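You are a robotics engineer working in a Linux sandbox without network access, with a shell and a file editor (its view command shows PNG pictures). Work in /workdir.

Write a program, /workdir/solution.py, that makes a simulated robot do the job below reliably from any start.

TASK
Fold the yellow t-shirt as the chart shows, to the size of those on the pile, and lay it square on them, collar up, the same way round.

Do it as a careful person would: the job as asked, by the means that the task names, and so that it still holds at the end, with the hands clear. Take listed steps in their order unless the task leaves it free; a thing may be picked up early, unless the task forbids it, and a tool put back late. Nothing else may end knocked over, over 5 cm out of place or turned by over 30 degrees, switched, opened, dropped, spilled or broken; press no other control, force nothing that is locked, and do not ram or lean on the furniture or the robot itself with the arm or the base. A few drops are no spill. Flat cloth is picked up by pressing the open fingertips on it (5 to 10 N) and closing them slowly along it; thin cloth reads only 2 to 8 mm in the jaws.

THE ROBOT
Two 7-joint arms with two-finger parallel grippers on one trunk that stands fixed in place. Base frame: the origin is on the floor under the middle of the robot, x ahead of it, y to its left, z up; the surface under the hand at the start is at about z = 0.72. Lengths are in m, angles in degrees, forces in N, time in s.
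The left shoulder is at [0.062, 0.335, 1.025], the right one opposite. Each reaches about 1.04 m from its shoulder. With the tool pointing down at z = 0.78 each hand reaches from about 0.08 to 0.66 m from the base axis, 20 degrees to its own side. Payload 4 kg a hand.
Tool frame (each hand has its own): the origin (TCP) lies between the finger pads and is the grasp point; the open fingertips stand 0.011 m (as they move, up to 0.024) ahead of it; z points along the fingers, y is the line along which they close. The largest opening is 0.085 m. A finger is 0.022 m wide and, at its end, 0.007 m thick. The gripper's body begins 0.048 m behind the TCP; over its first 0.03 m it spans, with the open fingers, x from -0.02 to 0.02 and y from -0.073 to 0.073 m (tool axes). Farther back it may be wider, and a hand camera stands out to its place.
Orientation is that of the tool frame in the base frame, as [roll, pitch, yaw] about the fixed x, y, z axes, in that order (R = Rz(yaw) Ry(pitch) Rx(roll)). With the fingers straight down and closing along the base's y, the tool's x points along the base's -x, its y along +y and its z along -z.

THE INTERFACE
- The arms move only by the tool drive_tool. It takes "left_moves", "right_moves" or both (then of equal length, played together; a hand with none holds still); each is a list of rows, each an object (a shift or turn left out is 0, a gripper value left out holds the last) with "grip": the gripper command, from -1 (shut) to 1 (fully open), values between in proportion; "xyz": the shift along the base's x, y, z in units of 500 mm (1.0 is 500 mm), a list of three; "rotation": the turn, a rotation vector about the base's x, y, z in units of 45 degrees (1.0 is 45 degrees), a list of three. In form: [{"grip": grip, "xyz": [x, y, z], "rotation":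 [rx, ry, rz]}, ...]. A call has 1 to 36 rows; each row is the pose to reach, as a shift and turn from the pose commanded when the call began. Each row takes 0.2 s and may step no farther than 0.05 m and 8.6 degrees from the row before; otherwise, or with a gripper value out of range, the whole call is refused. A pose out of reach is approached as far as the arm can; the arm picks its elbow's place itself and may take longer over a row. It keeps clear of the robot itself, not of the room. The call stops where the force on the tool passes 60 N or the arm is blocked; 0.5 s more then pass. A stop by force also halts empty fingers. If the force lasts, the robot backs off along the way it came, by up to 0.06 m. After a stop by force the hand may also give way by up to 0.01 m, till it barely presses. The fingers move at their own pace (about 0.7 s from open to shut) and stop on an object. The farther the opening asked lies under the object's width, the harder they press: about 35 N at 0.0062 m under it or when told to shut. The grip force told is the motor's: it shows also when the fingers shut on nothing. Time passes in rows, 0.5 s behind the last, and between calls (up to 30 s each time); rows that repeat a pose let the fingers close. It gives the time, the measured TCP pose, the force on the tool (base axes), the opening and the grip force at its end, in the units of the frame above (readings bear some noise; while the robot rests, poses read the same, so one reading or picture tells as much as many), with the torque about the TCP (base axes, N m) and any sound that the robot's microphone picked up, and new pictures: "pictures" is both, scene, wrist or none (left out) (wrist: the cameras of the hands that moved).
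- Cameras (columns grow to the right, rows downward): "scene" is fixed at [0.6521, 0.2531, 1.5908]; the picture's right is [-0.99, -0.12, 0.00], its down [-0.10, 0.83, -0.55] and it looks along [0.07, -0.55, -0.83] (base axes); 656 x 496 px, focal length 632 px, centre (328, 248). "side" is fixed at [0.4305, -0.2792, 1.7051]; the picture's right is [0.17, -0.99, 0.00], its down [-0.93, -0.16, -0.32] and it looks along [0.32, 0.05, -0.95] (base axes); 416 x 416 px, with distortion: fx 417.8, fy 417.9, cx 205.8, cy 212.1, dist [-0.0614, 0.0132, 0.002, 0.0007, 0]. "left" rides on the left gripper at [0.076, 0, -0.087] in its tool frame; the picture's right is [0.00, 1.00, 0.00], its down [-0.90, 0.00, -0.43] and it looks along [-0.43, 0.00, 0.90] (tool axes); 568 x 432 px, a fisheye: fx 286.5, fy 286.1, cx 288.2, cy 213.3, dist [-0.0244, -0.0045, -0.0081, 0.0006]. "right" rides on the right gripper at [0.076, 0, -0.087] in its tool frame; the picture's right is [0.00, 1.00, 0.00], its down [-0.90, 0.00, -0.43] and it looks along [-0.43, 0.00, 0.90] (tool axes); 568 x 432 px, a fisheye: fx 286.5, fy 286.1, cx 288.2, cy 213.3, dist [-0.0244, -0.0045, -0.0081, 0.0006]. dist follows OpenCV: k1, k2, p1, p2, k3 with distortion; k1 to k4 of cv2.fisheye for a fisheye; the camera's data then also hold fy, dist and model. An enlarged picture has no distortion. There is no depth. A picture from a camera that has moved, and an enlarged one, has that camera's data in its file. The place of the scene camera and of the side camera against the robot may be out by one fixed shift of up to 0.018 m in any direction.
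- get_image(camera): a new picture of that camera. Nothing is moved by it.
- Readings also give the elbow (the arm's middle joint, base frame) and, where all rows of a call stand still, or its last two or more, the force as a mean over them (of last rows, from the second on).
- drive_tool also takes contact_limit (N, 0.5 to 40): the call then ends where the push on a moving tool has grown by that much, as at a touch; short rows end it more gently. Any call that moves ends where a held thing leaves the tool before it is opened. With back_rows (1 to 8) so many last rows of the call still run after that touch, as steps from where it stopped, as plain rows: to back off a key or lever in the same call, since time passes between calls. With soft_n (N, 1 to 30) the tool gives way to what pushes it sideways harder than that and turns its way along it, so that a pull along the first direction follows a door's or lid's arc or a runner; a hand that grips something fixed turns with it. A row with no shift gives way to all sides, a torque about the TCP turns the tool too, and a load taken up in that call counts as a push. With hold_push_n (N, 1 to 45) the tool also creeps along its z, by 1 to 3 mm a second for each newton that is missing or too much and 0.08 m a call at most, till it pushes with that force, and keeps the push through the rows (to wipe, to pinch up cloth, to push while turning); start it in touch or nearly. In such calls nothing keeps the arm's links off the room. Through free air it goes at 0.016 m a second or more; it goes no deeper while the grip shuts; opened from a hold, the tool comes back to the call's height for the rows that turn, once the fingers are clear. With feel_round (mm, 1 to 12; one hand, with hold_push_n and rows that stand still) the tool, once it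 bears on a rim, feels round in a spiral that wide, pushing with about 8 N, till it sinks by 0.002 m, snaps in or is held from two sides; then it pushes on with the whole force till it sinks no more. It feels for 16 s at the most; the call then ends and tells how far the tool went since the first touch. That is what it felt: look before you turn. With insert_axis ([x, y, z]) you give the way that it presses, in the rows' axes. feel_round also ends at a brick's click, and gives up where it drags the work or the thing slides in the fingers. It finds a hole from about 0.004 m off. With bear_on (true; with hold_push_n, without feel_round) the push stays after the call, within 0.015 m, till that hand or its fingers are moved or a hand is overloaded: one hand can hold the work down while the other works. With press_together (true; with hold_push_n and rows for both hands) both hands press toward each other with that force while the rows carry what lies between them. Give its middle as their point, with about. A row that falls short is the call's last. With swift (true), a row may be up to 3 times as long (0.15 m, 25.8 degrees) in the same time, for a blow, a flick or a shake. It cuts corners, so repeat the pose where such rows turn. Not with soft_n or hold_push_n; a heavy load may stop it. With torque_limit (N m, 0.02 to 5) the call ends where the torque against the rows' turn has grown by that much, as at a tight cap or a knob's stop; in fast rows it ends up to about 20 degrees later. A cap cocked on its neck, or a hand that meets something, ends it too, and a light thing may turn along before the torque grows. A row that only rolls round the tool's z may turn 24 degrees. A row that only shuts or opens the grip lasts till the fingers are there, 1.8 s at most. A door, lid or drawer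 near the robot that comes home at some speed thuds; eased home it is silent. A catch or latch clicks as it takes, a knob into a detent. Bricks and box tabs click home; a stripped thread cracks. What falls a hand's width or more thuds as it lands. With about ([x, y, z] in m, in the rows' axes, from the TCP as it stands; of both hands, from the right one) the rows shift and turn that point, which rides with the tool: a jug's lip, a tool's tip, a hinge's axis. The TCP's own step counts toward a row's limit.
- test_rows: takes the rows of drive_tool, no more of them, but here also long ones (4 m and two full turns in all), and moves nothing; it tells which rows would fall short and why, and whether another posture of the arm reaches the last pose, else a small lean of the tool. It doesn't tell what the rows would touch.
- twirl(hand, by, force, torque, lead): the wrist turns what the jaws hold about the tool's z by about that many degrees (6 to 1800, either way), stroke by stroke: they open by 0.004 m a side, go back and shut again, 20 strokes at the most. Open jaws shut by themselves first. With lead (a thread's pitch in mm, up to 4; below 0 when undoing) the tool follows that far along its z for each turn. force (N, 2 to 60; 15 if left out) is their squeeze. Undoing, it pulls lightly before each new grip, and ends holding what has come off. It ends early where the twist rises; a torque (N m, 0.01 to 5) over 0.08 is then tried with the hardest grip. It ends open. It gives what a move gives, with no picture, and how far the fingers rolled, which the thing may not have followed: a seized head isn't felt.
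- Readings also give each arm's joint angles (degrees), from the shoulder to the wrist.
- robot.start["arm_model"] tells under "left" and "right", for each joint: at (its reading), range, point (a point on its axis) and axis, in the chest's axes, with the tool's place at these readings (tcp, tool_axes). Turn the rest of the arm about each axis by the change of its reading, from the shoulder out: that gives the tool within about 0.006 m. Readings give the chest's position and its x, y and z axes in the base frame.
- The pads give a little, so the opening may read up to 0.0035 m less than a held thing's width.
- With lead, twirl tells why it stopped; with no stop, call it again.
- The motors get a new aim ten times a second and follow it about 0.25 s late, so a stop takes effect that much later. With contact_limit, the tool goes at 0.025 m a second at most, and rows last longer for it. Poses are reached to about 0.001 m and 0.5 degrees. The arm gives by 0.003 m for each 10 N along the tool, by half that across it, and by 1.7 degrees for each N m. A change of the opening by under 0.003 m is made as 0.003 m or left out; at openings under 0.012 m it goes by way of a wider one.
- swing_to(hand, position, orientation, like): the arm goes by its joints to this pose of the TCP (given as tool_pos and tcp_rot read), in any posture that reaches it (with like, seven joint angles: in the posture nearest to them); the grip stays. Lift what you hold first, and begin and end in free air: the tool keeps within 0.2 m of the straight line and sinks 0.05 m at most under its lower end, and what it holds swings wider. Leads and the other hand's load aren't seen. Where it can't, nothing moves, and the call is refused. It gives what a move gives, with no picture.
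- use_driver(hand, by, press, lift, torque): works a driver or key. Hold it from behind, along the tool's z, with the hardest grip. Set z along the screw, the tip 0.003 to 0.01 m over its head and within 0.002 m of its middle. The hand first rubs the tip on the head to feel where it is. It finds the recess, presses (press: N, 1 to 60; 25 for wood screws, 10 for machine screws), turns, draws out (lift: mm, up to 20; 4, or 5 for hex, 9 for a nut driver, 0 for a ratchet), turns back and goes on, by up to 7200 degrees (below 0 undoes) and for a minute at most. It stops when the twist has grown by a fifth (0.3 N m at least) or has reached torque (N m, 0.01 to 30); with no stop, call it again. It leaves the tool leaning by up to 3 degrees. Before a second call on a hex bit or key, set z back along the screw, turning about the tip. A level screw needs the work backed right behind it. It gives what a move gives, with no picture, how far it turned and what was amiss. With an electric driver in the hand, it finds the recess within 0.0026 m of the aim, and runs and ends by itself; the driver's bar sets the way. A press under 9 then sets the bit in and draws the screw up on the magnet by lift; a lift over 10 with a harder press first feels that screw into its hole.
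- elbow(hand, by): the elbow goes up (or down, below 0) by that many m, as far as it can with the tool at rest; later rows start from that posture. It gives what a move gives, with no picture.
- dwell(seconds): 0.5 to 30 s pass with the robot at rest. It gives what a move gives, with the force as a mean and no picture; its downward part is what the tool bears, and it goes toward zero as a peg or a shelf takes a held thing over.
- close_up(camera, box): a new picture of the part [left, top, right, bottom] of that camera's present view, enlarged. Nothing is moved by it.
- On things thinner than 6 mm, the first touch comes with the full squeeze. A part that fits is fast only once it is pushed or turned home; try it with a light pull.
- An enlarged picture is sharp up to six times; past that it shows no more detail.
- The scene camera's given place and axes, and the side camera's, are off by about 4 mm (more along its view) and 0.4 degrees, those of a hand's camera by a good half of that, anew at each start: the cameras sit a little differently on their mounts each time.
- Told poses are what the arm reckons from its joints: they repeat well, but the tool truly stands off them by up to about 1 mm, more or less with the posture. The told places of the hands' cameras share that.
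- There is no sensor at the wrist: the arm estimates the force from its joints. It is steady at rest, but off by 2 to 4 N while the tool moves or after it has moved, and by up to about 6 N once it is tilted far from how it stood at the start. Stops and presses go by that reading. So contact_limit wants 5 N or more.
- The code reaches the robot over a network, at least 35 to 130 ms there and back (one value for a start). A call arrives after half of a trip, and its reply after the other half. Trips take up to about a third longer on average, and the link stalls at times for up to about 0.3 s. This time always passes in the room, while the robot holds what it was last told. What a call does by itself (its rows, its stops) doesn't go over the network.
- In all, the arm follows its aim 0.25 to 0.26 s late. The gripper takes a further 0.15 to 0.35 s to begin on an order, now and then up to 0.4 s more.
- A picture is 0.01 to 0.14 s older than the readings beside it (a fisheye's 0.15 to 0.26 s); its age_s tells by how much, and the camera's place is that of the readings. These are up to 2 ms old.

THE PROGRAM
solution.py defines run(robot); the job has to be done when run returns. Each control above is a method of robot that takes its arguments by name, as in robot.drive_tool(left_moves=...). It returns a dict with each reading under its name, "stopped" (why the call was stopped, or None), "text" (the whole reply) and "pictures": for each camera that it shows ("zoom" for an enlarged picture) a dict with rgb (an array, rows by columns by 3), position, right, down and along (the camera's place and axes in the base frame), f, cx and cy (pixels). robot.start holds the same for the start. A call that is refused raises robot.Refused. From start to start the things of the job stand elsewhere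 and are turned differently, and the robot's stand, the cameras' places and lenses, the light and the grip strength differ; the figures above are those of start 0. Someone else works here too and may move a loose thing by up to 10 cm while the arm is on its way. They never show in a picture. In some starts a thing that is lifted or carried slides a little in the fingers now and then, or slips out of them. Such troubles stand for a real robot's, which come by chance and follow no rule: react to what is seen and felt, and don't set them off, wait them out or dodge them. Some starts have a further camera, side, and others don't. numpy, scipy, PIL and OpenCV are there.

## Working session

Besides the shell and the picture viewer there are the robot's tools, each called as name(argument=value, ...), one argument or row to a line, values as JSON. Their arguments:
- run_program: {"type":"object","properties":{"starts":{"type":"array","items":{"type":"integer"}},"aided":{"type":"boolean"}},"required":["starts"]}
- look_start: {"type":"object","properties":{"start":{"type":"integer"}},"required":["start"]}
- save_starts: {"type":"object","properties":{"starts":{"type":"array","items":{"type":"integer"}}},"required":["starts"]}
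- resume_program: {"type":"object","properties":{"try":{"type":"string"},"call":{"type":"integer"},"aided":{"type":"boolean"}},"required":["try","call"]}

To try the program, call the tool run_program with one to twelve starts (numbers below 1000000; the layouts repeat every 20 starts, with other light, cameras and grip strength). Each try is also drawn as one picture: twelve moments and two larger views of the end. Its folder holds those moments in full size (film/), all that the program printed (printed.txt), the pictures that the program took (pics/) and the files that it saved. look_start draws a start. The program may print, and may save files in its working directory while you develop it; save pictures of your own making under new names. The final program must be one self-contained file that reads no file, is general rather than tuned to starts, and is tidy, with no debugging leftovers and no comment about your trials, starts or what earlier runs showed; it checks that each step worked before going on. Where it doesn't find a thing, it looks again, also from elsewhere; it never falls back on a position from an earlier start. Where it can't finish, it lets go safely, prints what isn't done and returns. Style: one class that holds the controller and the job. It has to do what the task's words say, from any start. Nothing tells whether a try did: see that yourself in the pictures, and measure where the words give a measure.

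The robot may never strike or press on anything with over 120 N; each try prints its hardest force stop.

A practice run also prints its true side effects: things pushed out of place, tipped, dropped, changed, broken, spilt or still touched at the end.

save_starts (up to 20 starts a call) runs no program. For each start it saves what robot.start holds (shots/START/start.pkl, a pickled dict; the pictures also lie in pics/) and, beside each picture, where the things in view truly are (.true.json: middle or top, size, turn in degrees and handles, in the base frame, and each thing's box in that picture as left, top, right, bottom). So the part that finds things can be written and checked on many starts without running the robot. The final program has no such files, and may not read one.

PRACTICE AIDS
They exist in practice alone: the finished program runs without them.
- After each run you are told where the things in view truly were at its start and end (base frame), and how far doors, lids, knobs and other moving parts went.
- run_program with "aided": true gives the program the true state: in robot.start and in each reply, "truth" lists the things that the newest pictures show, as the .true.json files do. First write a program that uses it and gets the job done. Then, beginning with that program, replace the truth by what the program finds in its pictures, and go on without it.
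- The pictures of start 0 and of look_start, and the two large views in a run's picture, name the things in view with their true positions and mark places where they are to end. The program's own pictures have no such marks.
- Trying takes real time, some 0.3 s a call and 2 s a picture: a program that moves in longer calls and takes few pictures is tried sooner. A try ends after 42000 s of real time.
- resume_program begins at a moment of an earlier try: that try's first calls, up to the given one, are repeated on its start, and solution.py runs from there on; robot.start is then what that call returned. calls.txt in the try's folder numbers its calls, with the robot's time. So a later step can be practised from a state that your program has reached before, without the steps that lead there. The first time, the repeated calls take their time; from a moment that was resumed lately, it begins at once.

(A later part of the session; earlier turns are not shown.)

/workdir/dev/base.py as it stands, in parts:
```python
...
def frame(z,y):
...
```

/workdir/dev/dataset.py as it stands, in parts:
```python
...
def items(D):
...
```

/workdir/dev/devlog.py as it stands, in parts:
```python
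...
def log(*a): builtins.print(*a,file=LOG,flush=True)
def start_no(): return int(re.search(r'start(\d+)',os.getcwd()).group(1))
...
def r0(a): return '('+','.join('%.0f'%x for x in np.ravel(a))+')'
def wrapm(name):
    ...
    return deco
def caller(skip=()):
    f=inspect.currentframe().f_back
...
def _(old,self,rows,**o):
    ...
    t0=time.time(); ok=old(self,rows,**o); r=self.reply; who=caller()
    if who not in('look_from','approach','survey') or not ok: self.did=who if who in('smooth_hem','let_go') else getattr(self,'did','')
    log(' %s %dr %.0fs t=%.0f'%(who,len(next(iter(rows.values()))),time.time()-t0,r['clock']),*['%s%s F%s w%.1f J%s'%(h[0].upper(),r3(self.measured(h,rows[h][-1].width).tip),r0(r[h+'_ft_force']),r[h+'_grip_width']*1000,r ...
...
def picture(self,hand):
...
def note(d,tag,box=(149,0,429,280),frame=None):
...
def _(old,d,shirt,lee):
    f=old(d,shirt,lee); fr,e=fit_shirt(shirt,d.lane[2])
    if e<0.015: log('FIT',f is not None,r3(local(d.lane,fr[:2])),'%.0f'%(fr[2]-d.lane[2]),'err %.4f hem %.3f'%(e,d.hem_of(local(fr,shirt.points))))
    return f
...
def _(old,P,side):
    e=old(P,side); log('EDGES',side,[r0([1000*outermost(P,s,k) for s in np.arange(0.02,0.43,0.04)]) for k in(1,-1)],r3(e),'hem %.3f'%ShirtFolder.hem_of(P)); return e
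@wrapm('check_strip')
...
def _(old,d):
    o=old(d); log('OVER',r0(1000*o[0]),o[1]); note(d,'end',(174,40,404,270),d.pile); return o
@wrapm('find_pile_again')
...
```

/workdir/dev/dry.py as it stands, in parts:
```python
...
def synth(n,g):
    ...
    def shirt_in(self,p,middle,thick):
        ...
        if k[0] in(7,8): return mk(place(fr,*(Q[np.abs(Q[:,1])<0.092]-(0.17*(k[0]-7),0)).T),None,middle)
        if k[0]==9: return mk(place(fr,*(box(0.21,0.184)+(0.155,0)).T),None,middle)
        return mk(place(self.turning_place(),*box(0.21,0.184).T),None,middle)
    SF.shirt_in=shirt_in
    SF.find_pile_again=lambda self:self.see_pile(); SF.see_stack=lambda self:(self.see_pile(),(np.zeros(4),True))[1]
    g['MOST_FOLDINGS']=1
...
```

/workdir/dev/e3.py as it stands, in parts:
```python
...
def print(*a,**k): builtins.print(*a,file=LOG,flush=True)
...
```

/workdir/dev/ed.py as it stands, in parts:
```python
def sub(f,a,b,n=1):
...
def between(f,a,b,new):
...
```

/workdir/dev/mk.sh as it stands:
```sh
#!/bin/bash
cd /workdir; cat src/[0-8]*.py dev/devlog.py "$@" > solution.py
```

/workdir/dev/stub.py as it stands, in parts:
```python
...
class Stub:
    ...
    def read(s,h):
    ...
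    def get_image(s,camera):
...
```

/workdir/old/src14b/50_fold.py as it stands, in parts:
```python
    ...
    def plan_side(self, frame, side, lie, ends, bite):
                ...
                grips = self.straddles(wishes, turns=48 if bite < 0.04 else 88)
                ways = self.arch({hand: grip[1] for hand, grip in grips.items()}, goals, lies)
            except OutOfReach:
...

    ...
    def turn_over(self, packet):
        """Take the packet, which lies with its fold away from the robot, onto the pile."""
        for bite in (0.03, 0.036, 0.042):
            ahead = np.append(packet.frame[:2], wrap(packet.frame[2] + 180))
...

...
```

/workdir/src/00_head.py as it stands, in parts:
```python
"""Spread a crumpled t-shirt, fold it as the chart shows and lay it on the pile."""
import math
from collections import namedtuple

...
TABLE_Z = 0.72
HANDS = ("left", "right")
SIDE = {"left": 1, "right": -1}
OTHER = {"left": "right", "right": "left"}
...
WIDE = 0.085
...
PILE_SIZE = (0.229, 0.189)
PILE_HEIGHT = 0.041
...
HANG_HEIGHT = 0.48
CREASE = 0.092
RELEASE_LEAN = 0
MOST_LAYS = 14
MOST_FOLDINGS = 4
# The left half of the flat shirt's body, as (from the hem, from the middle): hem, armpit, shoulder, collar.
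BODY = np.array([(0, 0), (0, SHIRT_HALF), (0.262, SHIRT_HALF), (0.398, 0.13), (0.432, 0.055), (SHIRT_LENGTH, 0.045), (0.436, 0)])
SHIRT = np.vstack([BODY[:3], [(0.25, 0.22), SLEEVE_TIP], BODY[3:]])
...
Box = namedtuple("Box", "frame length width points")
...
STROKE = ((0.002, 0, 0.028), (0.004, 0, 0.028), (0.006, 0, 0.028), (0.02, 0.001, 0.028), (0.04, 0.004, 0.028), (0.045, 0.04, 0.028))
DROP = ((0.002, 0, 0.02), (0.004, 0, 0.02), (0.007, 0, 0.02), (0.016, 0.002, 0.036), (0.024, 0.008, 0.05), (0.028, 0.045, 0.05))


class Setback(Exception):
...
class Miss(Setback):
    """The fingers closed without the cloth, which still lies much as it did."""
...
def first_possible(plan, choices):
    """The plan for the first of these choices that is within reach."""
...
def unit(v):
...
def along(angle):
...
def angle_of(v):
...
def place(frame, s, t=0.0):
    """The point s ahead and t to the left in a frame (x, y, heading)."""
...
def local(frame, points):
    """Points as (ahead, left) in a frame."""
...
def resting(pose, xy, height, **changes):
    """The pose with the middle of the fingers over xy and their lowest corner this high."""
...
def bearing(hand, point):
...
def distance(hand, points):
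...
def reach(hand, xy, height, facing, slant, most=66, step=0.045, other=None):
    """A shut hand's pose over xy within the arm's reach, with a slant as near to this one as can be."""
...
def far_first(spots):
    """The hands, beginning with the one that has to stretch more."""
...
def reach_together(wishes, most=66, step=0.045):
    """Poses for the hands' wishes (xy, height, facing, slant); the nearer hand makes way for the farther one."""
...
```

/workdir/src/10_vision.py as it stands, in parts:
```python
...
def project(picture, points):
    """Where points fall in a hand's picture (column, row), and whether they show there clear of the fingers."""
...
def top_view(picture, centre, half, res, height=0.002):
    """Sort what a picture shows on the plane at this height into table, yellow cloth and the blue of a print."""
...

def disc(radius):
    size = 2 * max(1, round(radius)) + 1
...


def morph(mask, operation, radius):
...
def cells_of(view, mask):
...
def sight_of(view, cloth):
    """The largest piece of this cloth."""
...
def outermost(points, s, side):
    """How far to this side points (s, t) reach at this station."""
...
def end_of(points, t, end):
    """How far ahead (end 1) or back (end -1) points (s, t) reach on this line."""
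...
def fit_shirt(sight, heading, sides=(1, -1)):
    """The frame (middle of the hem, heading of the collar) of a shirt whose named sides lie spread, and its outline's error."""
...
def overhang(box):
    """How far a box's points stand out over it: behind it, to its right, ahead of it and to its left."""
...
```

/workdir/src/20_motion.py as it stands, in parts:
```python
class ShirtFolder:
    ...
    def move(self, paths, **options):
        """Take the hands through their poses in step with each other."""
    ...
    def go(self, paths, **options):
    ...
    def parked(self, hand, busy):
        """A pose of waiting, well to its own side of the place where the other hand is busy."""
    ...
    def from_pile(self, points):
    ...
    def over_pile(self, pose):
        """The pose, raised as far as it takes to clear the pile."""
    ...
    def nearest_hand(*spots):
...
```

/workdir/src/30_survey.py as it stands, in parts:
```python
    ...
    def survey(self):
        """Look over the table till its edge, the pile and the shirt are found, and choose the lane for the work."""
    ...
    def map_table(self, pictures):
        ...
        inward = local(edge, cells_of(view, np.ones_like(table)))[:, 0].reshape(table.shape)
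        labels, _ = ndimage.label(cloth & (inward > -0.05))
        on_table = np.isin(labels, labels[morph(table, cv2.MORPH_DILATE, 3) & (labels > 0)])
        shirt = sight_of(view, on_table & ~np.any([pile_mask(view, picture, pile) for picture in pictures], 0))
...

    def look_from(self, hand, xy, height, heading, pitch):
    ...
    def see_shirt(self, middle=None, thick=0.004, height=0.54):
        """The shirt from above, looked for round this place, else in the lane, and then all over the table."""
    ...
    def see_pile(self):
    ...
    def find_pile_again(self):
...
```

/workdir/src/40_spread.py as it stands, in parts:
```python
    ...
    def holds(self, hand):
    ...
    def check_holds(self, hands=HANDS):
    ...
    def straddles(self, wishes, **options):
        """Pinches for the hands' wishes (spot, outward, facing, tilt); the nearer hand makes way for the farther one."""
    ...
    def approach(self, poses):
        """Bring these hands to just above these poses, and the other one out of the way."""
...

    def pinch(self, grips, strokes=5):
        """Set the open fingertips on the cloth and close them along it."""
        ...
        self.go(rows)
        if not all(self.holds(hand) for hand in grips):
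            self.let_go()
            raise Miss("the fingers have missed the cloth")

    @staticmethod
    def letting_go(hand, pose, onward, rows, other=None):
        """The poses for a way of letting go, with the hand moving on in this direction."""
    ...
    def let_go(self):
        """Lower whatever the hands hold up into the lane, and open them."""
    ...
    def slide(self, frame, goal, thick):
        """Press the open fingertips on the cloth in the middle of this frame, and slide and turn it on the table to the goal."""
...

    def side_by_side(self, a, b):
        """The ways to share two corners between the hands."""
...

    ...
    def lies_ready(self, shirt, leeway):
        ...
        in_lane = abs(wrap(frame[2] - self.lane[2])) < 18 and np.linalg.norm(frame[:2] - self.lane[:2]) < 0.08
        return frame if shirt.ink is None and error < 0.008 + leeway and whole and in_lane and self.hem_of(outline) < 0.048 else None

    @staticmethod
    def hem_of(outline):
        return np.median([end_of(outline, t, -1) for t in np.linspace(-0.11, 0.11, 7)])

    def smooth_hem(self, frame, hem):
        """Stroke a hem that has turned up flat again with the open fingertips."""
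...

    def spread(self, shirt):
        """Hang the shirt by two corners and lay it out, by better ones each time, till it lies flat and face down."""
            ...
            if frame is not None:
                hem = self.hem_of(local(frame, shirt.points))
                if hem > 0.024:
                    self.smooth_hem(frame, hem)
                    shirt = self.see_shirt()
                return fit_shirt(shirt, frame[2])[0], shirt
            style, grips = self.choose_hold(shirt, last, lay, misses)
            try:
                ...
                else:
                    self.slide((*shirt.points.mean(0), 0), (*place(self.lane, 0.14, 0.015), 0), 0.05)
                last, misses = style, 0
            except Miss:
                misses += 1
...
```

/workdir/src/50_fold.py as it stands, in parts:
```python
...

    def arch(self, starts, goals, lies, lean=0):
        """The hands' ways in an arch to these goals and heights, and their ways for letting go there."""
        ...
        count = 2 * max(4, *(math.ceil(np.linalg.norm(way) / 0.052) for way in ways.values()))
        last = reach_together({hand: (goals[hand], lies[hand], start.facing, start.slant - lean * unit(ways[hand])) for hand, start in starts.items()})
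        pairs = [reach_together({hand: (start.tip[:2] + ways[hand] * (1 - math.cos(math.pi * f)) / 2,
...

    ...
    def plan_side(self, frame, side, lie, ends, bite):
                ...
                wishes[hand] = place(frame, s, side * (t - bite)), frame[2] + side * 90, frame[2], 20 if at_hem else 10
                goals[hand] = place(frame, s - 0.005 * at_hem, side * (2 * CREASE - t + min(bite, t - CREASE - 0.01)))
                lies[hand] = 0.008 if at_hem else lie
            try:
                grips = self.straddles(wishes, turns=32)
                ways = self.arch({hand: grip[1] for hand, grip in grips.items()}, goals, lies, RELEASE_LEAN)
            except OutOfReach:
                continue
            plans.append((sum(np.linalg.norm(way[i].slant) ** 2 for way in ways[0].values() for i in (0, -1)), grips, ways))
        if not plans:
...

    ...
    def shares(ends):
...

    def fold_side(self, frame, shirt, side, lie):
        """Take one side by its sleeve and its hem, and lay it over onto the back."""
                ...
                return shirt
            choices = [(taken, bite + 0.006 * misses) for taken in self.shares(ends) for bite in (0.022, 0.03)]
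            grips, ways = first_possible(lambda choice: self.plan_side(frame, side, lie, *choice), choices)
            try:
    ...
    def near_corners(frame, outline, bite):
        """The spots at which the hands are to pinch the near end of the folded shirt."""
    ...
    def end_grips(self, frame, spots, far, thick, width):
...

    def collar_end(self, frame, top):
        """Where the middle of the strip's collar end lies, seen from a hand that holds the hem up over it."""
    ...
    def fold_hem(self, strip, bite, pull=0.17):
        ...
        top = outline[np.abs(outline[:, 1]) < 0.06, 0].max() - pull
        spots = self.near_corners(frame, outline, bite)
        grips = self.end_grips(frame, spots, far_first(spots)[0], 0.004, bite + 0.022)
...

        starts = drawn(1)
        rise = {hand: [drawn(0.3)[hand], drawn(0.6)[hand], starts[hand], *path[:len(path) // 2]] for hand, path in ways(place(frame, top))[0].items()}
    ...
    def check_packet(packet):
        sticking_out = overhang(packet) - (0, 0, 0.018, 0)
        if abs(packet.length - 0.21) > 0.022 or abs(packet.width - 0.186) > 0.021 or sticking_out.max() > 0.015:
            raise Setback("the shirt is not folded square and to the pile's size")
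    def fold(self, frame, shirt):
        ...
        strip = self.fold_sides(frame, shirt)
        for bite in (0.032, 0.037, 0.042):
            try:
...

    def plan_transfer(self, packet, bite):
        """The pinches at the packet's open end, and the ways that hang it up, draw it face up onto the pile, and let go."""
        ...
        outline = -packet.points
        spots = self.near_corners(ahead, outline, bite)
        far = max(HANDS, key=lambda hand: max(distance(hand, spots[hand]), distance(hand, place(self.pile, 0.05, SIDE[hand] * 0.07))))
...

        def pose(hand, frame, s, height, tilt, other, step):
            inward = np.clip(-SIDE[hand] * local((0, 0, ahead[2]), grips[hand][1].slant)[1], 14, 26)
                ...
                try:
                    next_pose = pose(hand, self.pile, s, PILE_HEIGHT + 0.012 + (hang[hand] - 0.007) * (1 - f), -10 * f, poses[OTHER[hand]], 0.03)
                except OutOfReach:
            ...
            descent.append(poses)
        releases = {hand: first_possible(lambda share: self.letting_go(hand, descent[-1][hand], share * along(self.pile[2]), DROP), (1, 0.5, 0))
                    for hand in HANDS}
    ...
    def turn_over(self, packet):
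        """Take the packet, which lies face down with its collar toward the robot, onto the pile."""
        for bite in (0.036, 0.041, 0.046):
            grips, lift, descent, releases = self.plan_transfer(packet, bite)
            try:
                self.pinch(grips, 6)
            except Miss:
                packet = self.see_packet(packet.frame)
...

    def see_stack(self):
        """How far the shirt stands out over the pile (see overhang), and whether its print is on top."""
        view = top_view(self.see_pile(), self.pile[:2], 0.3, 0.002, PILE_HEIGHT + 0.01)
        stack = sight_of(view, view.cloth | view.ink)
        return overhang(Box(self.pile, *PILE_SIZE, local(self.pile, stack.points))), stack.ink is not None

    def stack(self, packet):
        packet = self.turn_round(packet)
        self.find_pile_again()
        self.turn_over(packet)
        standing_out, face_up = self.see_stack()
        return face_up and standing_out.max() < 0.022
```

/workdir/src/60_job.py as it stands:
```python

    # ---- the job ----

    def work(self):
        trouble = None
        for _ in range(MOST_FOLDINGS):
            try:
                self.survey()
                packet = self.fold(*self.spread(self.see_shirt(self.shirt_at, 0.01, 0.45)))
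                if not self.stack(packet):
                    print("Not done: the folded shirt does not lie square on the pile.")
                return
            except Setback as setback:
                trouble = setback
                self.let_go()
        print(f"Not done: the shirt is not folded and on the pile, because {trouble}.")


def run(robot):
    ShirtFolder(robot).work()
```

View /tmp/a.png

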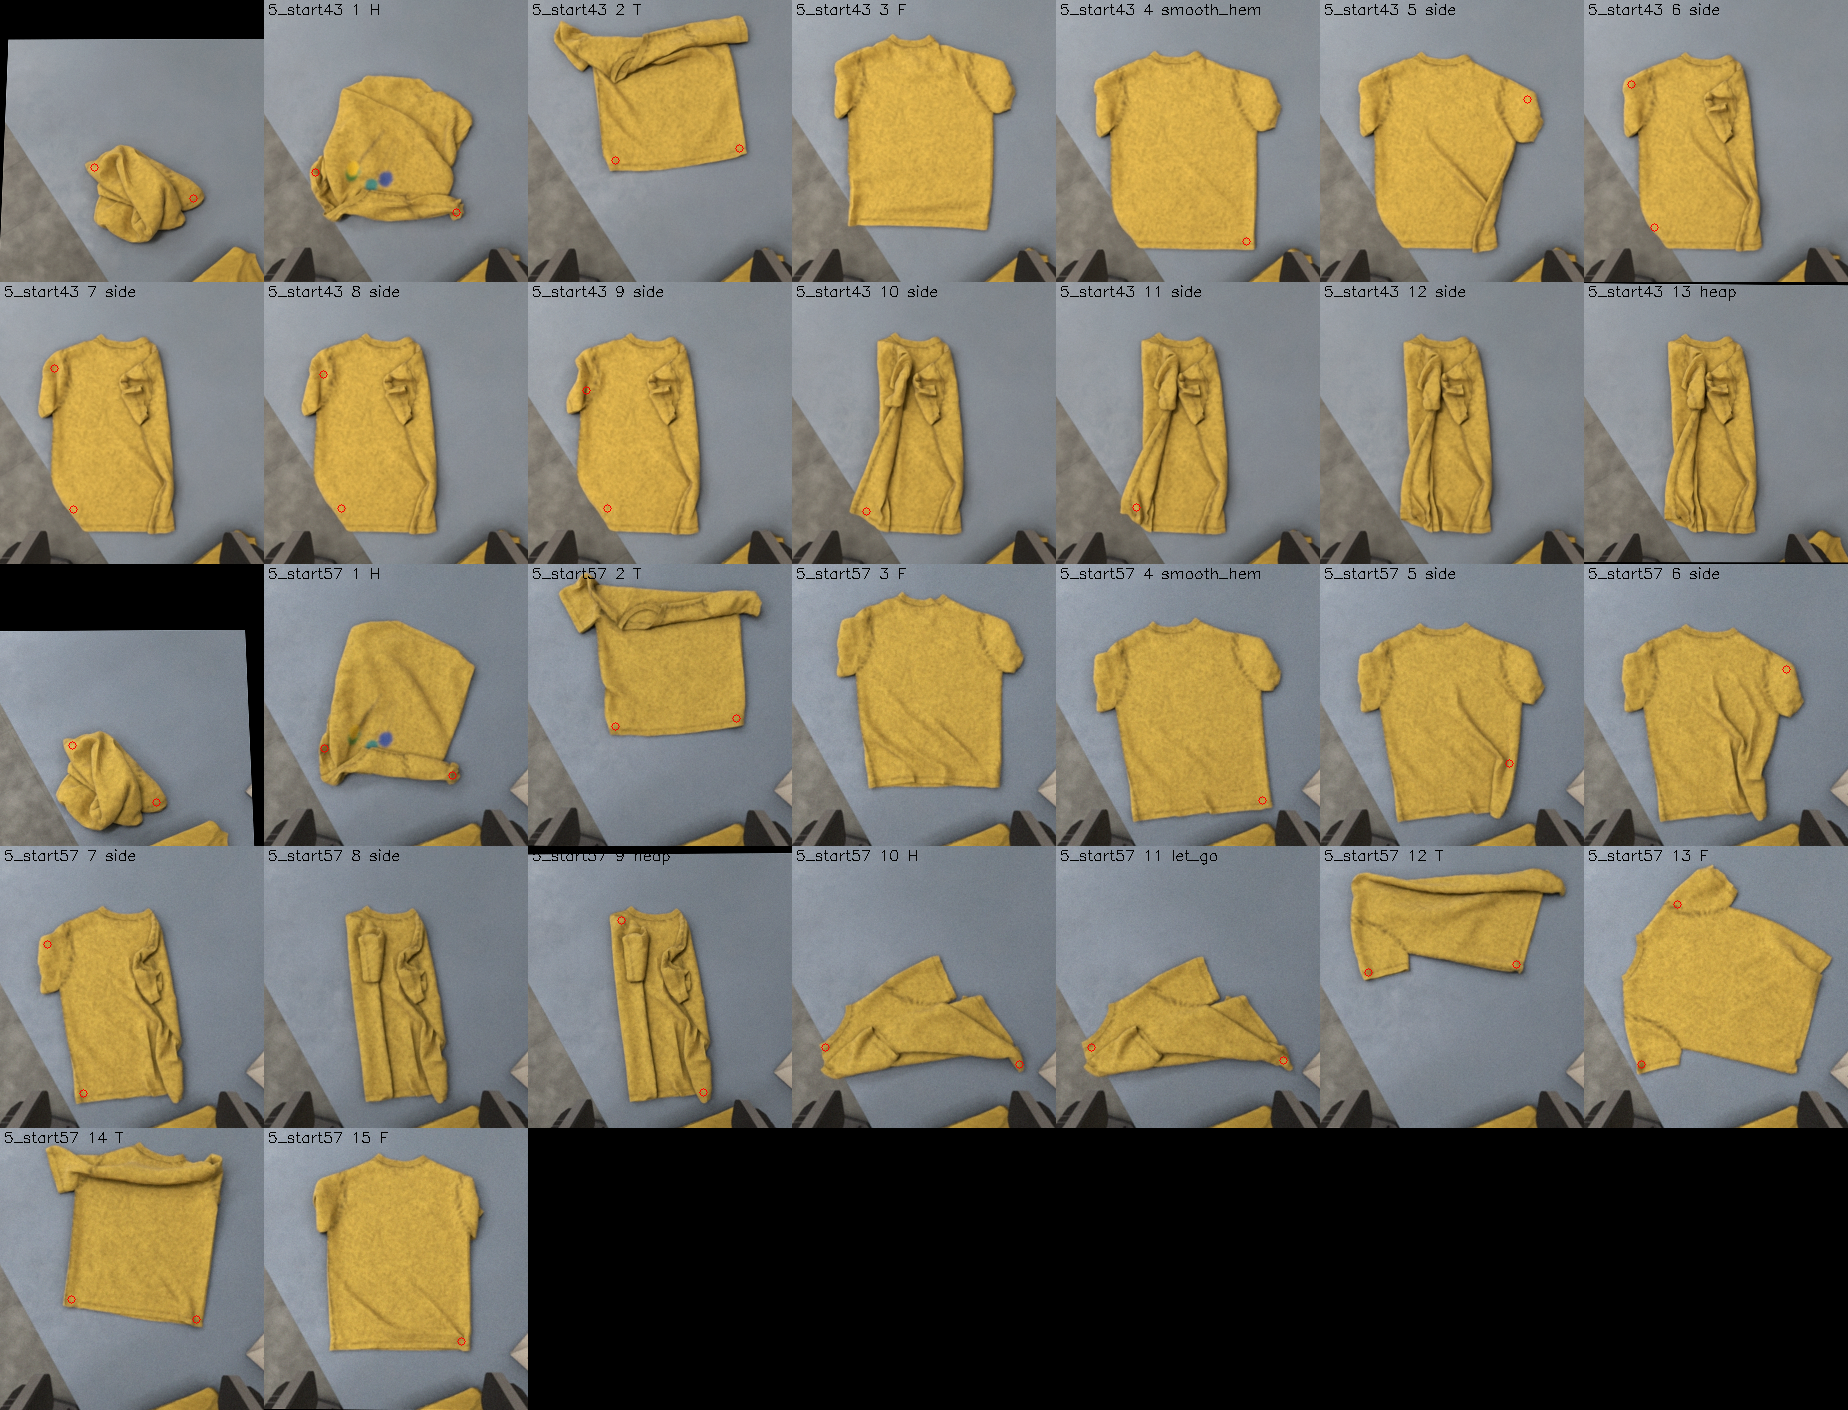

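```bash
cd /workdir; cp -r src old/src15; cat dev/ed.py; PYTHONPATH=dev python3 - <<'E'
from ed import *
sub(H,'''CREASE = 0.092
RELEASE_LEAN = 0
''','''CREASE = 0.092
# How far from the middle the hands aim each side's crease, at the hem and at the sleeve; and the hem's from the collar.
SIDE_CREASES = {-1: (0.091, 0.100), 1: (0.084, 0.091)}
HEM_CREASE = 0.235
HANG = 0.155
''')
sub(H,'''(0.028, 0.045, 0.05))
''','''(0.028, 0.045, 0.05))
LONG_DROP = ((0.002, 0, 0.022), (0.004, 0, 0.022), (0.008, 0, 0.022), (0.02, 0.002, 0.044), (0.032, 0.008, 0.066), (0.036, 0.05, 0.066))
''')
# vision
sub(V,'''def disc(radius):''','''def relief(pictures, view):
    """The height of the surface at each cell of a view: that at which the pictures' grain agrees best, where it does agree."""
    def blurred(image, sigma):
        return cv2.GaussianBlur(image, (0, 0), sigma)

    places = cells_of(view, np.ones_like(view.seen)).reshape(*view.seen.shape, 2)
    shades = [np.log(blurred(picture["rgb"].astype(np.float32).sum(2), 0.7) + 10) for picture in pictures]
    grains = [shade - blurred(shade, 4) for shade in shades]
    heights = np.arange(-0.004, 0.13, 0.002)
    agreement = []
    for height in heights:
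        points = np.dstack([places, np.full(view.seen.shape, TABLE_Z + height)])
        seen = [cv2.remap(grain, *np.float32(project(picture, points)[:2]), cv2.INTER_LINEAR) for picture, grain in zip(pictures, grains)]
        seen = [grain / np.sqrt(blurred(grain ** 2, 2) + 1e-5) for grain in seen]
        agreement.append(blurred(np.mean([a * b for a, b in itertools.combinations(seen, 2)], 0), 4))
    return np.where(np.max(agreement, 0) > 0.3, heights[np.argmax(agreement, 0)], 0.0)


def disc(radius):''')
sub(H,'import math\n','import itertools\nimport math\n')
# survey
sub(U,'''        labels, _ = ndimage.label(cloth & (inward > -0.05))
''','''        labels, _ = ndimage.label(cloth & (inward > -0.05) & (inward < 0.62))
''')
# spread
between(S,'    def smooth_hem','    def spread','')
sub(S,'''        return frame if shirt.ink is None and error < 0.008 + leeway and whole and in_lane and self.hem_of(outline) < 0.048 else None

    @staticmethod
    def hem_of(outline):
        return np.median([end_of(outline, t, -1) for t in np.linspace(-0.11, 0.11, 7)])
''','''        hem = np.median([end_of(outline, t, -1) for t in np.linspace(-0.11, 0.11, 7)])
        return frame if shirt.ink is None and error < 0.008 + leeway and whole and in_lane and hem < 0.032 else None
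''')
sub(S,'''                hem = self.hem_of(local(frame, shirt.points))
                if hem > 0.024:
                    self.smooth_hem(frame, hem)
                    shirt = self.see_shirt()
                return fit_shirt(shirt, frame[2])[0], shirt
''','''                return frame, shirt
''')
sub(S,'''                else:
                    self.slide((*shirt.points.mean(0), 0), (*place(self.lane, 0.14, 0.015), 0), 0.05)
''','''                elif lay == 0 and shirt.area < 0.05:
                    self.slide((*shirt.points.mean(0), 0), (*place(self.lane, 0.14, 0.015), 0), 0.05)
                else:
                    self.lay_across(self.handiest_spot(shirt, misses), 0.05)
''')
sub(S,'''    def side_by_side(self, a, b):''','''    def handiest_spot(self, shirt, misses):
        """A spot on the cloth near one of its ends, where a hand comes at it most easily."""
        inner = cells_of(shirt.view, morph(shirt.mask, cv2.MORPH_ERODE, (0.015 + 0.004 * misses) / shirt.view.res))
        inner = inner[(local(self.edge, inner)[:, 0] > 0.03) & (self.from_pile(inner) > 0.05)]
        if not len(inner):
            return shirt.points.mean(0)
        stretch = np.maximum(np.minimum(*(distance(hand, inner) for hand in HANDS)) - 0.85, 0)
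        return inner[np.argmax(np.linalg.norm(inner - shirt.points.mean(0), axis=1) - 3 * stretch)]

    def lay_across(self, spot, height):
        """Pinch the shirt with one hand at this spot, which lies no higher than this; hang it up, and lay it across the lane."""
        hand = self.nearest_hand(spot)

        def pose(xy, height, step=0.045):
            return reach(hand, xy, height, bearing(hand, xy), 10 * along(bearing(hand, xy)), 90, step)

        def way(half):
            far, middle, near = (place(self.lane, 0.16, SIDE[hand] * t) for t in (-half, 0, half))
            poses = [pose(spot, 0.3), pose((2 * spot + far) / 3, 0.56), pose(far, 0.54), pose(far, 0.46), pose(middle, 0.24), pose(near, 0.04)]
            return poses + self.letting_go(hand, poses[-1], unit(near - far), DROP)

        path = first_possible(way, (0.16, 0.12, 0.08, 0.04))
        start = pose(spot, height)._replace(width=0.05)
        self.approach({hand: start})
        self.move({hand: [resting(start, spot, 0.0)]}, contact_limit=6)
        self.go({hand: [self.aim[hand]._replace(width=width) for width in (0.04, 0.03, 0.02, 0.01, 0, 0, 0)]})
        self.check_pinch([hand])
        self.go({hand: [self.over_pile(pose) for pose in path], OTHER[hand]: [self.parked(OTHER[hand], self.lane[:2])]})

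    def side_by_side(self, a, b):''')
sub(S,'''    def pinch(self, grips, strokes=5):''','''    def check_pinch(self, hands, thickness=0.0):
        if not all(self.holds(hand) and self.reply[hand + "_grip_width"] > thickness for hand in hands):
            self.let_go()
            raise Miss("the fingers have missed the cloth")

    def pinch(self, grips, strokes=5, thickness=0.0):''')
sub(S,'''        if not all(self.holds(hand) for hand in grips):
            self.let_go()
            raise Miss("the fingers have missed the cloth")

    @staticmethod
    def letting_go''','''        self.check_pinch(grips, thickness)

    @staticmethod
    def letting_go''')
# fold
sub(F,'def arch(self, starts, goals, lies, lean=0):','def arch(self, starts, goals, lies):')
sub(F,'start.slant - lean * unit(ways[hand])','start.slant')
sub(F,', goals, lies, RELEASE_LEAN)',', goals, lies)')
sub(F,'''                goals[hand] = place(frame, s - 0.005 * at_hem, side * (2 * CREASE - t + min(bite, t - CREASE - 0.01)))
''','''                crease = SIDE_CREASES[side][not at_hem]
                goals[hand] = place(frame, s, side * (2 * crease - t + min(bite, t - crease - 0.01)))
''')
sub(F,'''            plans.append((sum(''','''            if len(ends) == 1 or all(np.linalg.norm(grip[0].slant) < 57 for grip in grips.values()):
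                plans.append((sum(''')
between(F,'    @staticmethod\n    def shares','    def fold_side(','')
sub(F,'''            choices = [(taken, bite + 0.006 * misses) for taken in self.shares(ends) for bite in (0.022, 0.03)]
''','''            shares = [ends[-1:]] if misses else [ends, ends[-1:]]
            choices = [(share, bite + 0.005 * misses) for share in shares for bite in (0.022, 0.03)]
''')
between(F,'    @staticmethod\n    def near_corners','    def collar_end','''    def end_grips(self, frame, outline, s, far, thick):
        """Pinches at this station across the folded shirt's near end, with the hands leaning apart and the far one's camera on top."""
        width = min(WIDE, s - min(end_of(outline, t, -1) for t in np.linspace(-0.08, 0.08, 9)) + 0.018)

        def grips(inset):
            spots = {hand: place(frame, s, side * (outermost(outline, s + 0.01, side) - inset)) for hand, side in SIDE.items()}
            return self.straddles({hand: (spots[hand], frame[2] + 180, frame[2] - SIDE[far] * 90, 26 if hand == far else -14) for hand in HANDS},
                                  thick=thick, width=width, turns=24)

        return first_possible(grips, (0.019, 0.028))

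''')
between(F,'        spots = self.near_corners(frame, outline, bite)','        starts = drawn(1)','''        s = max(end_of(outline, t, -1) for t in (-0.065, 0.065)) + bite
        far = far_first({hand: place(frame, s, side * CREASE) for hand, side in SIDE.items()})[0]
        grips = self.end_grips(frame, outline, s, far, 0.004)

        def drawn(share):
            back = share * pull * along(frame[2])
            poses = reach_together({hand: (shut.tip[:2] - back, 0.02, shut.facing, shut.slant) for hand, (_, shut) in grips.items()}, step=0.025)
            return {hand: self.over_pile(pose) for hand, pose in poses.items()}

        def ways(collar):
            left, right = (starts[hand].tip[:2] for hand in HANDS)
            length = collar - (left + right) / 2
            goals = {hand: place((*collar, angle_of(length)), np.linalg.norm(length) - 2 * HEM_CREASE, side * np.linalg.norm(left - right) / 2)
                     for hand, side in SIDE.items()}
            return self.arch(starts, goals, dict.fromkeys(HANDS, 0.02))

''')
sub(F,'for bite in (0.032, 0.037, 0.042):','for bite in (0.03, 0.036, 0.042):')
sub(F,'abs(packet.length - 0.21) > 0.022','abs(packet.length - 0.217) > 0.02')
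between(F,'        spots = self.near_corners(ahead, outline, bite)','        def pose(hand, frame','''        fold = np.mean([end_of(outline, t, 1) for t in (-0.055, 0.055)])
        far = max(HANDS, key=lambda hand: max(distance(hand, place(frame, s, SIDE[hand] * 0.07)) for frame, s in ((ahead, -0.05), (self.pile, 0.05))))
        grips = self.end_grips(ahead, outline, fold - HANG + deeper, far, 0.008)
        held = {hand: local(ahead, grips[hand][1].tip[:2]) for hand in HANDS}
        hang = {hand: fold - held[hand][0] for hand in HANDS}
        middle = np.mean([side * outermost(outline, s, side) for side in (1, -1) for s in (-0.06, 0, 0.06)])
        start, end = -PILE_SIZE[0] / 2 - 0.012, -PILE_SIZE[0] / 2 + 0.003

''')
sub(F,'def plan_transfer(self, packet, bite):','def plan_transfer(self, packet, deeper):')
sub(F,'PILE_HEIGHT + 0.012 + (hang[hand] - 0.007) * (1 - f)','PILE_HEIGHT + 0.016 + (hang[hand] - 0.011) * (1 - f)')
sub(F,'share * along(self.pile[2]), DROP)','share * along(self.pile[2]), LONG_DROP)')
sub(F,'''        for bite in (0.036, 0.041, 0.046):
            grips, lift, descent, releases = self.plan_transfer(packet, bite)
            try:
                self.pinch(grips, 6)
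''','''        for deeper in (0, 0.008, 0.016):
            grips, lift, descent, releases = self.plan_transfer(packet, deeper)
            try:
                self.pinch(grips, 7, 0.0053)
''')
between(F,'    def see_stack','    def stack(','''    def see_stack(self):
        """The pile with the shirt on it, and the heights of its surface."""
        hand = self.nearest_hand(self.pile)
        heading = bearing(hand, self.pile)
        pictures = [self.look_from(hand, place((*self.pile[:2], heading), -0.06, t), 0.40, heading, 0) for t in (0.09, -0.09)]
        pictures.append(self.see_pile())
        view = top_view(pictures[-1], self.pile[:2], 0.2, 0.002, PILE_HEIGHT + 0.01)
        return sight_of(view, view.cloth | view.ink), relief(pictures, view)

    def lies_square(self, stack, heights):
        standing_out = overhang(Box(self.pile, *PILE_SIZE, local(self.pile, stack.points)))
        return stack.ink is not None and standing_out.max() < 0.018

    def take_off(self, stack, heights):
        """Take the shirt off the pile again, by the part nearest to a shoulder."""
        hand = self.nearest_hand(self.pile)
        spots = cells_of(stack.view, morph(stack.mask & (heights > PILE_HEIGHT + 0.008), cv2.MORPH_ERODE, 0.022 / stack.view.res))
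        if len(spots):
            self.lay_across(spots[np.argmax(local(self.pile, spots) @ (1, SIDE[hand]))], heights[stack.mask].max())

''')
between(F,'    def stack(','@@@','') if False else None
s=open(F).read(); s=s[:s.index('    def stack(')]+'''    def stack(self, packet):
        packet = self.turn_round(packet)
        self.find_pile_again()
        self.turn_over(packet)
        return self.see_stack()
'''; open(F,'w').write(s)
open(J,'w').write('''
    # ---- the job ----

    def work(self):
        trouble = None
        for tries_left in reversed(range(MOST_FOLDINGS)):
            try:
                self.survey()
                packet = self.fold(*self.spread(self.see_shirt(self.shirt_at, 0.01, 0.45)))
                stack = self.stack(packet)
                if self.lies_square(*stack):
                    return
                trouble = "it does not lie square on the pile"
                if tries_left:
                    self.take_off(*stack)
            except Setback as setback:
                trouble = setback
                self.let_go()
        print(f"Not done: the shirt is not folded neatly onto the pile, because {trouble}.")


def run(robot):
    ShirtFolder(robot).work()
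''')
# dev
sub(D,"'err %.4f hem %.3f'%(e,d.hem_of(local(fr,shirt.points)))","'err %.4f hem %.3f'%(e,hem_of(local(fr,shirt.points)))")
sub(D,"ShirtFolder.hem_of(P)","hem_of(P)")
sub(D,"def caller(","def hem_of(o): return np.median([end_of(o,t,-1) for t in np.linspace(-0.11,0.11,7)])\ndef caller(")
sub(D,"in('smooth_hem','let_go')","in('lay_across','let_go')")
sub(D,"""    o=old(d); log('OVER',r0(1000*o[0]),o[1]); note(d,'end',(174,40,404,270),d.pile); return o""",
"""    o=old(d); h=o[1][o[0].mask]
    log('OVER',r0(1000*overhang(Box(d.pile,*PILE_SIZE,local(d.pile,o[0].points)))),o[0].ink is not None,'H',r0(1000*np.percentile(h,[10,50,90,99,100]))); note(d,'end',(174,40,404,270),d.pile); return o""")
E
cat > dev/e11.py <<'E'

def carry_over(d,paths,releases):
    d.go(paths); d.check_holds(paths)
    if caller()!='fold_side':
        for c in (*paths,'scene'): d.robot.get_image(camera=c)
    d.go(releases)
ShirtFolder.carry_over=carry_over
@wrapm('lies_square')
def _(old,d,*a):
    log('SQUARE',old(d,*a)); d.robot.get_image(camera='scene'); return False
def setup(robot):
    global HANG
    HANG=0.160 if start_no()%2 else 0.150
E
grep -n mirrored src/*.py; sed -i 's/(self.see_pile(),(np.zeros(4),True))\[1\]/(self.see_pile(),())[1]; SF.lies_square=lambda *a:True/; s/box(0.21,0.184)/box(0.217,0.184)/g' dev/dry.py; ls /tmp/items.pkl; dev/mk.sh dev/e11.py; time python3 dev/dry.py 0 3 4 9 13 16 2 17; grep TRANSFER /tmp/x_start{0,3,4,13,9,16}/log.txt
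```

```text
def sub(f,a,b,n=1):
    f='/workdir/'+f; s=open(f).read(); assert s.count(a)>=1,(f,a); open(f,'w').write(s.replace(a,b) if n==0 else s.replace(a,b,n))
def between(f,a,b,new):
    f='/workdir/'+f; s=open(f).read(); i=s.index(a); j=s.index(b,i) if b else len(s); open(f,'w').write(s[:i]+new+s[j:])
H,V,M,U,S,F,J,D='src/00_head.py','src/10_vision.py','src/20_motion.py','src/30_survey.py','src/40_spread.py','src/50_fold.py','src/60_job.py','dev/devlog.py'
src/00_head.py:125:def mirrored(frame, point):
/tmp/items.pkl
Not done: the shirt is not folded neatly onto the pile, because the shirt would not lie flat.
0 t 311 emin -0.44 gap 0.121 at 187 [] 0 ['SETBACK the shirt would not lie flat'] [' (.535,.000,.000) (.132,.171,.182,.041,.124) SHIRT (']
Not done: the shirt is not folded neatly onto the pile, because the shirt would not lie flat.
3 t 327 emin -0.63 gap 0.105 at 55 [] 0 ['SETBACK the shirt would not lie flat'] [' (.640,-.335,12.000) (-.013,.005,-.016,-.014,.057) S']
Not done: the shirt is not folded neatly onto the pile, because the shirt would not lie flat.
4 t 317 emin -0.73 gap -0.077 at 163 [] 0 ['SETBACK the shirt would not lie flat'] [' (.570,-.310,12.000) (.061,.078,.046,.026,.130) SHIR']
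Not done: the shirt is not folded neatly onto the pile, because the shirt would not lie flat.
9 t 289 emin -0.34 gap 0.001 at 120 [] 0 ['SETBACK the shirt would not lie flat'] [' (.525,.385,.000) (-.011,.012,.017,-.008,-.010) SHIR']
Not done: the shirt is not folded neatly onto the pile, because the shirt would not lie flat.
13 t 314 emin -0.62 gap -0.046 at 164 [] 0 ['SETBACK the shirt would not lie flat'] [' (.605,-.305,20.000) (.061,.093,.025,.023,.056) SHIR']
Not done: the shirt is not folded neatly onto the pile, because the shirt would not lie flat.
16 t 313 emin -0.32 gap 0.022 at 116 [] 0 ['SETBACK the shirt would not lie flat'] [' (.480,.435,.000) (-.003,.016,-.006,-.003,-.005) SHI']
Not done: the shirt is not folded neatly onto the pile, because the shirt would not lie flat.
2 t 299 emin -0.38 gap 0.033 at 133 [] 0 ['SETBACK the shirt would not lie flat'] [' (.540,.285,.000) (.028,.056,.094,.007,.015) SHIRT (']
Not done: the shirt is not folded neatly onto the pile, because the folded shirt could not be picked up.
17 t 199 emin -0.69 gap 0.030 at 114 [] 0 ['SETBACK the fingers have missed the cloth', 'SETBACK the fingers have missed the cloth', 'SETBACK the fingers have missed the cloth'] [' (.640,-.265,16.000) (.026,.057,.035,.027,.059) SHIR']
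real	1m22.456s
user	1m21.958s
sys	0m0.554s
```

```bash
cd /workdir; cat dev/stub.py dev/dataset.py | cut -c1-260
```

```text
import sys,os,pickle,numpy as np,math,json,glob,cv2
sys.path.insert(0,'/workdir/dev')
from kin import *
def loadpic(f):
    j=json.load(open(f.replace('.png','.json'))); j['rgb']=cv2.imread(f)[:,:,::-1].copy()
    for k in('position','right','down','along'): j[k]=np.array(j[k])
    return j
class Stub:
    """kinematics by min-norm IK; pictures replayed from a list"""
    class Refused(Exception): pass
    def __init__(s,n,pics):
        s.start=pickle.load(open(f'/workdir/shots/{n%20}/start.pkl','rb')); s.o=dict(s.start); s.pics=list(pics); s.arm={h:Arm(h) for h in('left','right')}
        s.q={h:np.array(s.o[h+'_joint angles']) for h in s.arm}; s.cmd={h:(np.array(s.o[h+'_tool_pos']),Rot.from_euler('xyz',s.o[h+'_tcp_rot'],degrees=True)) for h in s.arm}
        s.emin=9; s.gap=9; s.notes=[]; s.lim=0; s.shut={h:0 for h in s.arm}
    def read(s,h):
        p,R=s.cmd[h]; s.o[h+'_tool_pos']=p.round(4).tolist(); s.o[h+'_tcp_rot']=R.as_euler('xyz',degrees=True).round(2).tolist()
        s.o[h+'_joint angles']=s.q[h].round(1).tolist(); s.o[h+'_elbow']=s.arm[h].fk(s.q[h])[2][3].tolist()
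    def watch(s):
        C={}
        for h in s.arm:
            x,X,P,_=s.arm[h].fk(s.q[h]); t=np.linspace(0,1,8)[:,None]; z=X[:,2]
            pts=[P[1]+(P[3]-P[1])*t,P[3]+(P[5]-P[3])*t,P[5]+(x-z*0.06-P[5])*t,x+z*0.02-z*0.08*t,[x+X@[0.076,0,-0.087]]]
            C[h]=(np.vstack(pts),np.r_[[0.055]*24,np.linspace(0.012,0.045,8),0.025])
            if h=='right': s.emin=min(s.emin,P[3][1],P[5][1])
        g=(np.linalg.norm(C['left'][0][:,None]-C['right'][0],axis=2)-C['left'][1][:,None]-C['right'][1]).min()
        if g<s.gap: s.gap=g; s.gap_at=s.o['clock']
    def drive_tool(s,**a):
        hs=[h for h in s.arm if h+'_moves' in a]; n=len(a[hs[0]+'_moves']); base=dict(s.cmd); assert 1<=n<=36
        for i in range(n):
            for h in hs:
                r=a[h+'_moves'][i]; q=base[h][0]+np.array(r['xyz'])*0.5; Q=Rot.from_rotvec(np.array(r['rotation'])*math.pi/4)*base[h][1]; lp,lr=s.cmd[h]
                k=3 if a.get('swift') else 1
                assert np.linalg.norm(q-lp)<=0.05*k and np.degrees((lr.inv()*Q).magnitude())<=8.6*k,(np.linalg.norm(q-lp),np.degrees((lr.inv()*Q).magnitude())); assert -1<=r['grip']<=1
                s.q[h]=s.arm[h].line(s.q[h],q,Q.as_matrix(),n=1,it=12); s.cmd[h]=(q,Q); x=s.arm[h].fk(s.q[h])[0]
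                if np.linalg.norm(x-q)>0.004: s.notes.append('short %s t=%.0f %s'%(h,s.o['clock'],s.q[h].round()))
                s.o[h+'_grip_width']=max(0.004,(r['grip']+1)*0.0425)
            s.o['clock']+=0.2; s.watch()
        for h in hs: s.read(h)
        s.o['clock']+=0.6; s.o['stopped']=None; return dict(s.o)
    def swing_to(s,hand,position,orientation,like):
        R=Rot.from_euler('xyz',orientation,degrees=True); s.q[hand]=s.arm[hand].line(np.array(like,float),np.array(position),R.as_matrix()); s.cmd[hand]=(np.array(position),R); s.read(hand); s.o['clock']+=3; return dict(s.o)
    def get_image(s,camera):
        f=s.pics.pop(0) if len(s.pics)>1 else s.pics[0]; return dict(pictures={camera:loadpic(f)},truth=[])
    def close_up(s,**k): return dict(pictures={'zoom':loadpic(s.pics[0])},truth=[])
def play(n,pics,fn='run'):
    os.makedirs(f'/tmp/x_start{n}',exist_ok=True); os.chdir(f'/tmp/x_start{n}'); g={}
    exec(compile(open('/workdir/solution.py').read(),'solution.py','exec'),g); r=Stub(n,pics); g[fn](r)
    print(n,'t %.0f emin %.2f gap %.3f at %.0f'%(r.o['clock'],r.emin,r.gap,r.gap_at),r.notes[:2],len(r.notes)); return r
import sys; sys.path.insert(0,'/workdir/dev')
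from lib import *
def items(D):
    txt=open(D+'/log.txt').read(); m=re.search(r'PILE \(([^)]*)\) EDGE \(([^)]*)\) LANE \(([^)]*)\)',txt)
    if not m: return
    pile,edge,L=[np.array(eval(g)) for g in m.groups()]
    T=re.findall(r"TRUTH (\S+) open (\S+) top \S+ own (\[.*\]) neck (\(.*?\))",txt)
    F=sorted(glob.glob(D+'/pics/*.png')); Z=[F[i-1] for i,f in enumerate(F) if 'zoom' in f]
    if len(Z)>len(T): Z=Z[len(Z)-len(T):] if '010_' in D else Z[:len(T)]
    for f,t in zip(Z,T):
        own=np.array([eval(x) for x in eval(t[2])]+[eval(t[3])])
        yield dict(file=f,tag=t[0],lane=L,pile=pile,edge=edge,own=place(L,*own.T),open=float(t[1]))
def folder(it):
    d=bare(); d.lane,d.pile,d.edge=it['lane'],it['pile'],it['edge']; return d
def sight(it,thick=0.004):
    p=load(it['file']); d=folder(it); return p,d,d.shirt_in(p,place(it['lane'],0.21),thick)
if __name__=='__main__':
    out=[]
    for D in sorted(glob.glob('/workdir/runs/0[0-9][0-9]_start*')):
        if D[-13:].split('/')[-1][:3]<'010' or not os.path.exists(D+'/log.txt'): continue
        out+=list(items(D))
    pickle.dump(out,open('/tmp/items.pkl','wb')); import collections; print(len(out),collections.Counter((i['file'].split('/')[3][:3],i['tag']) for i in out))
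```

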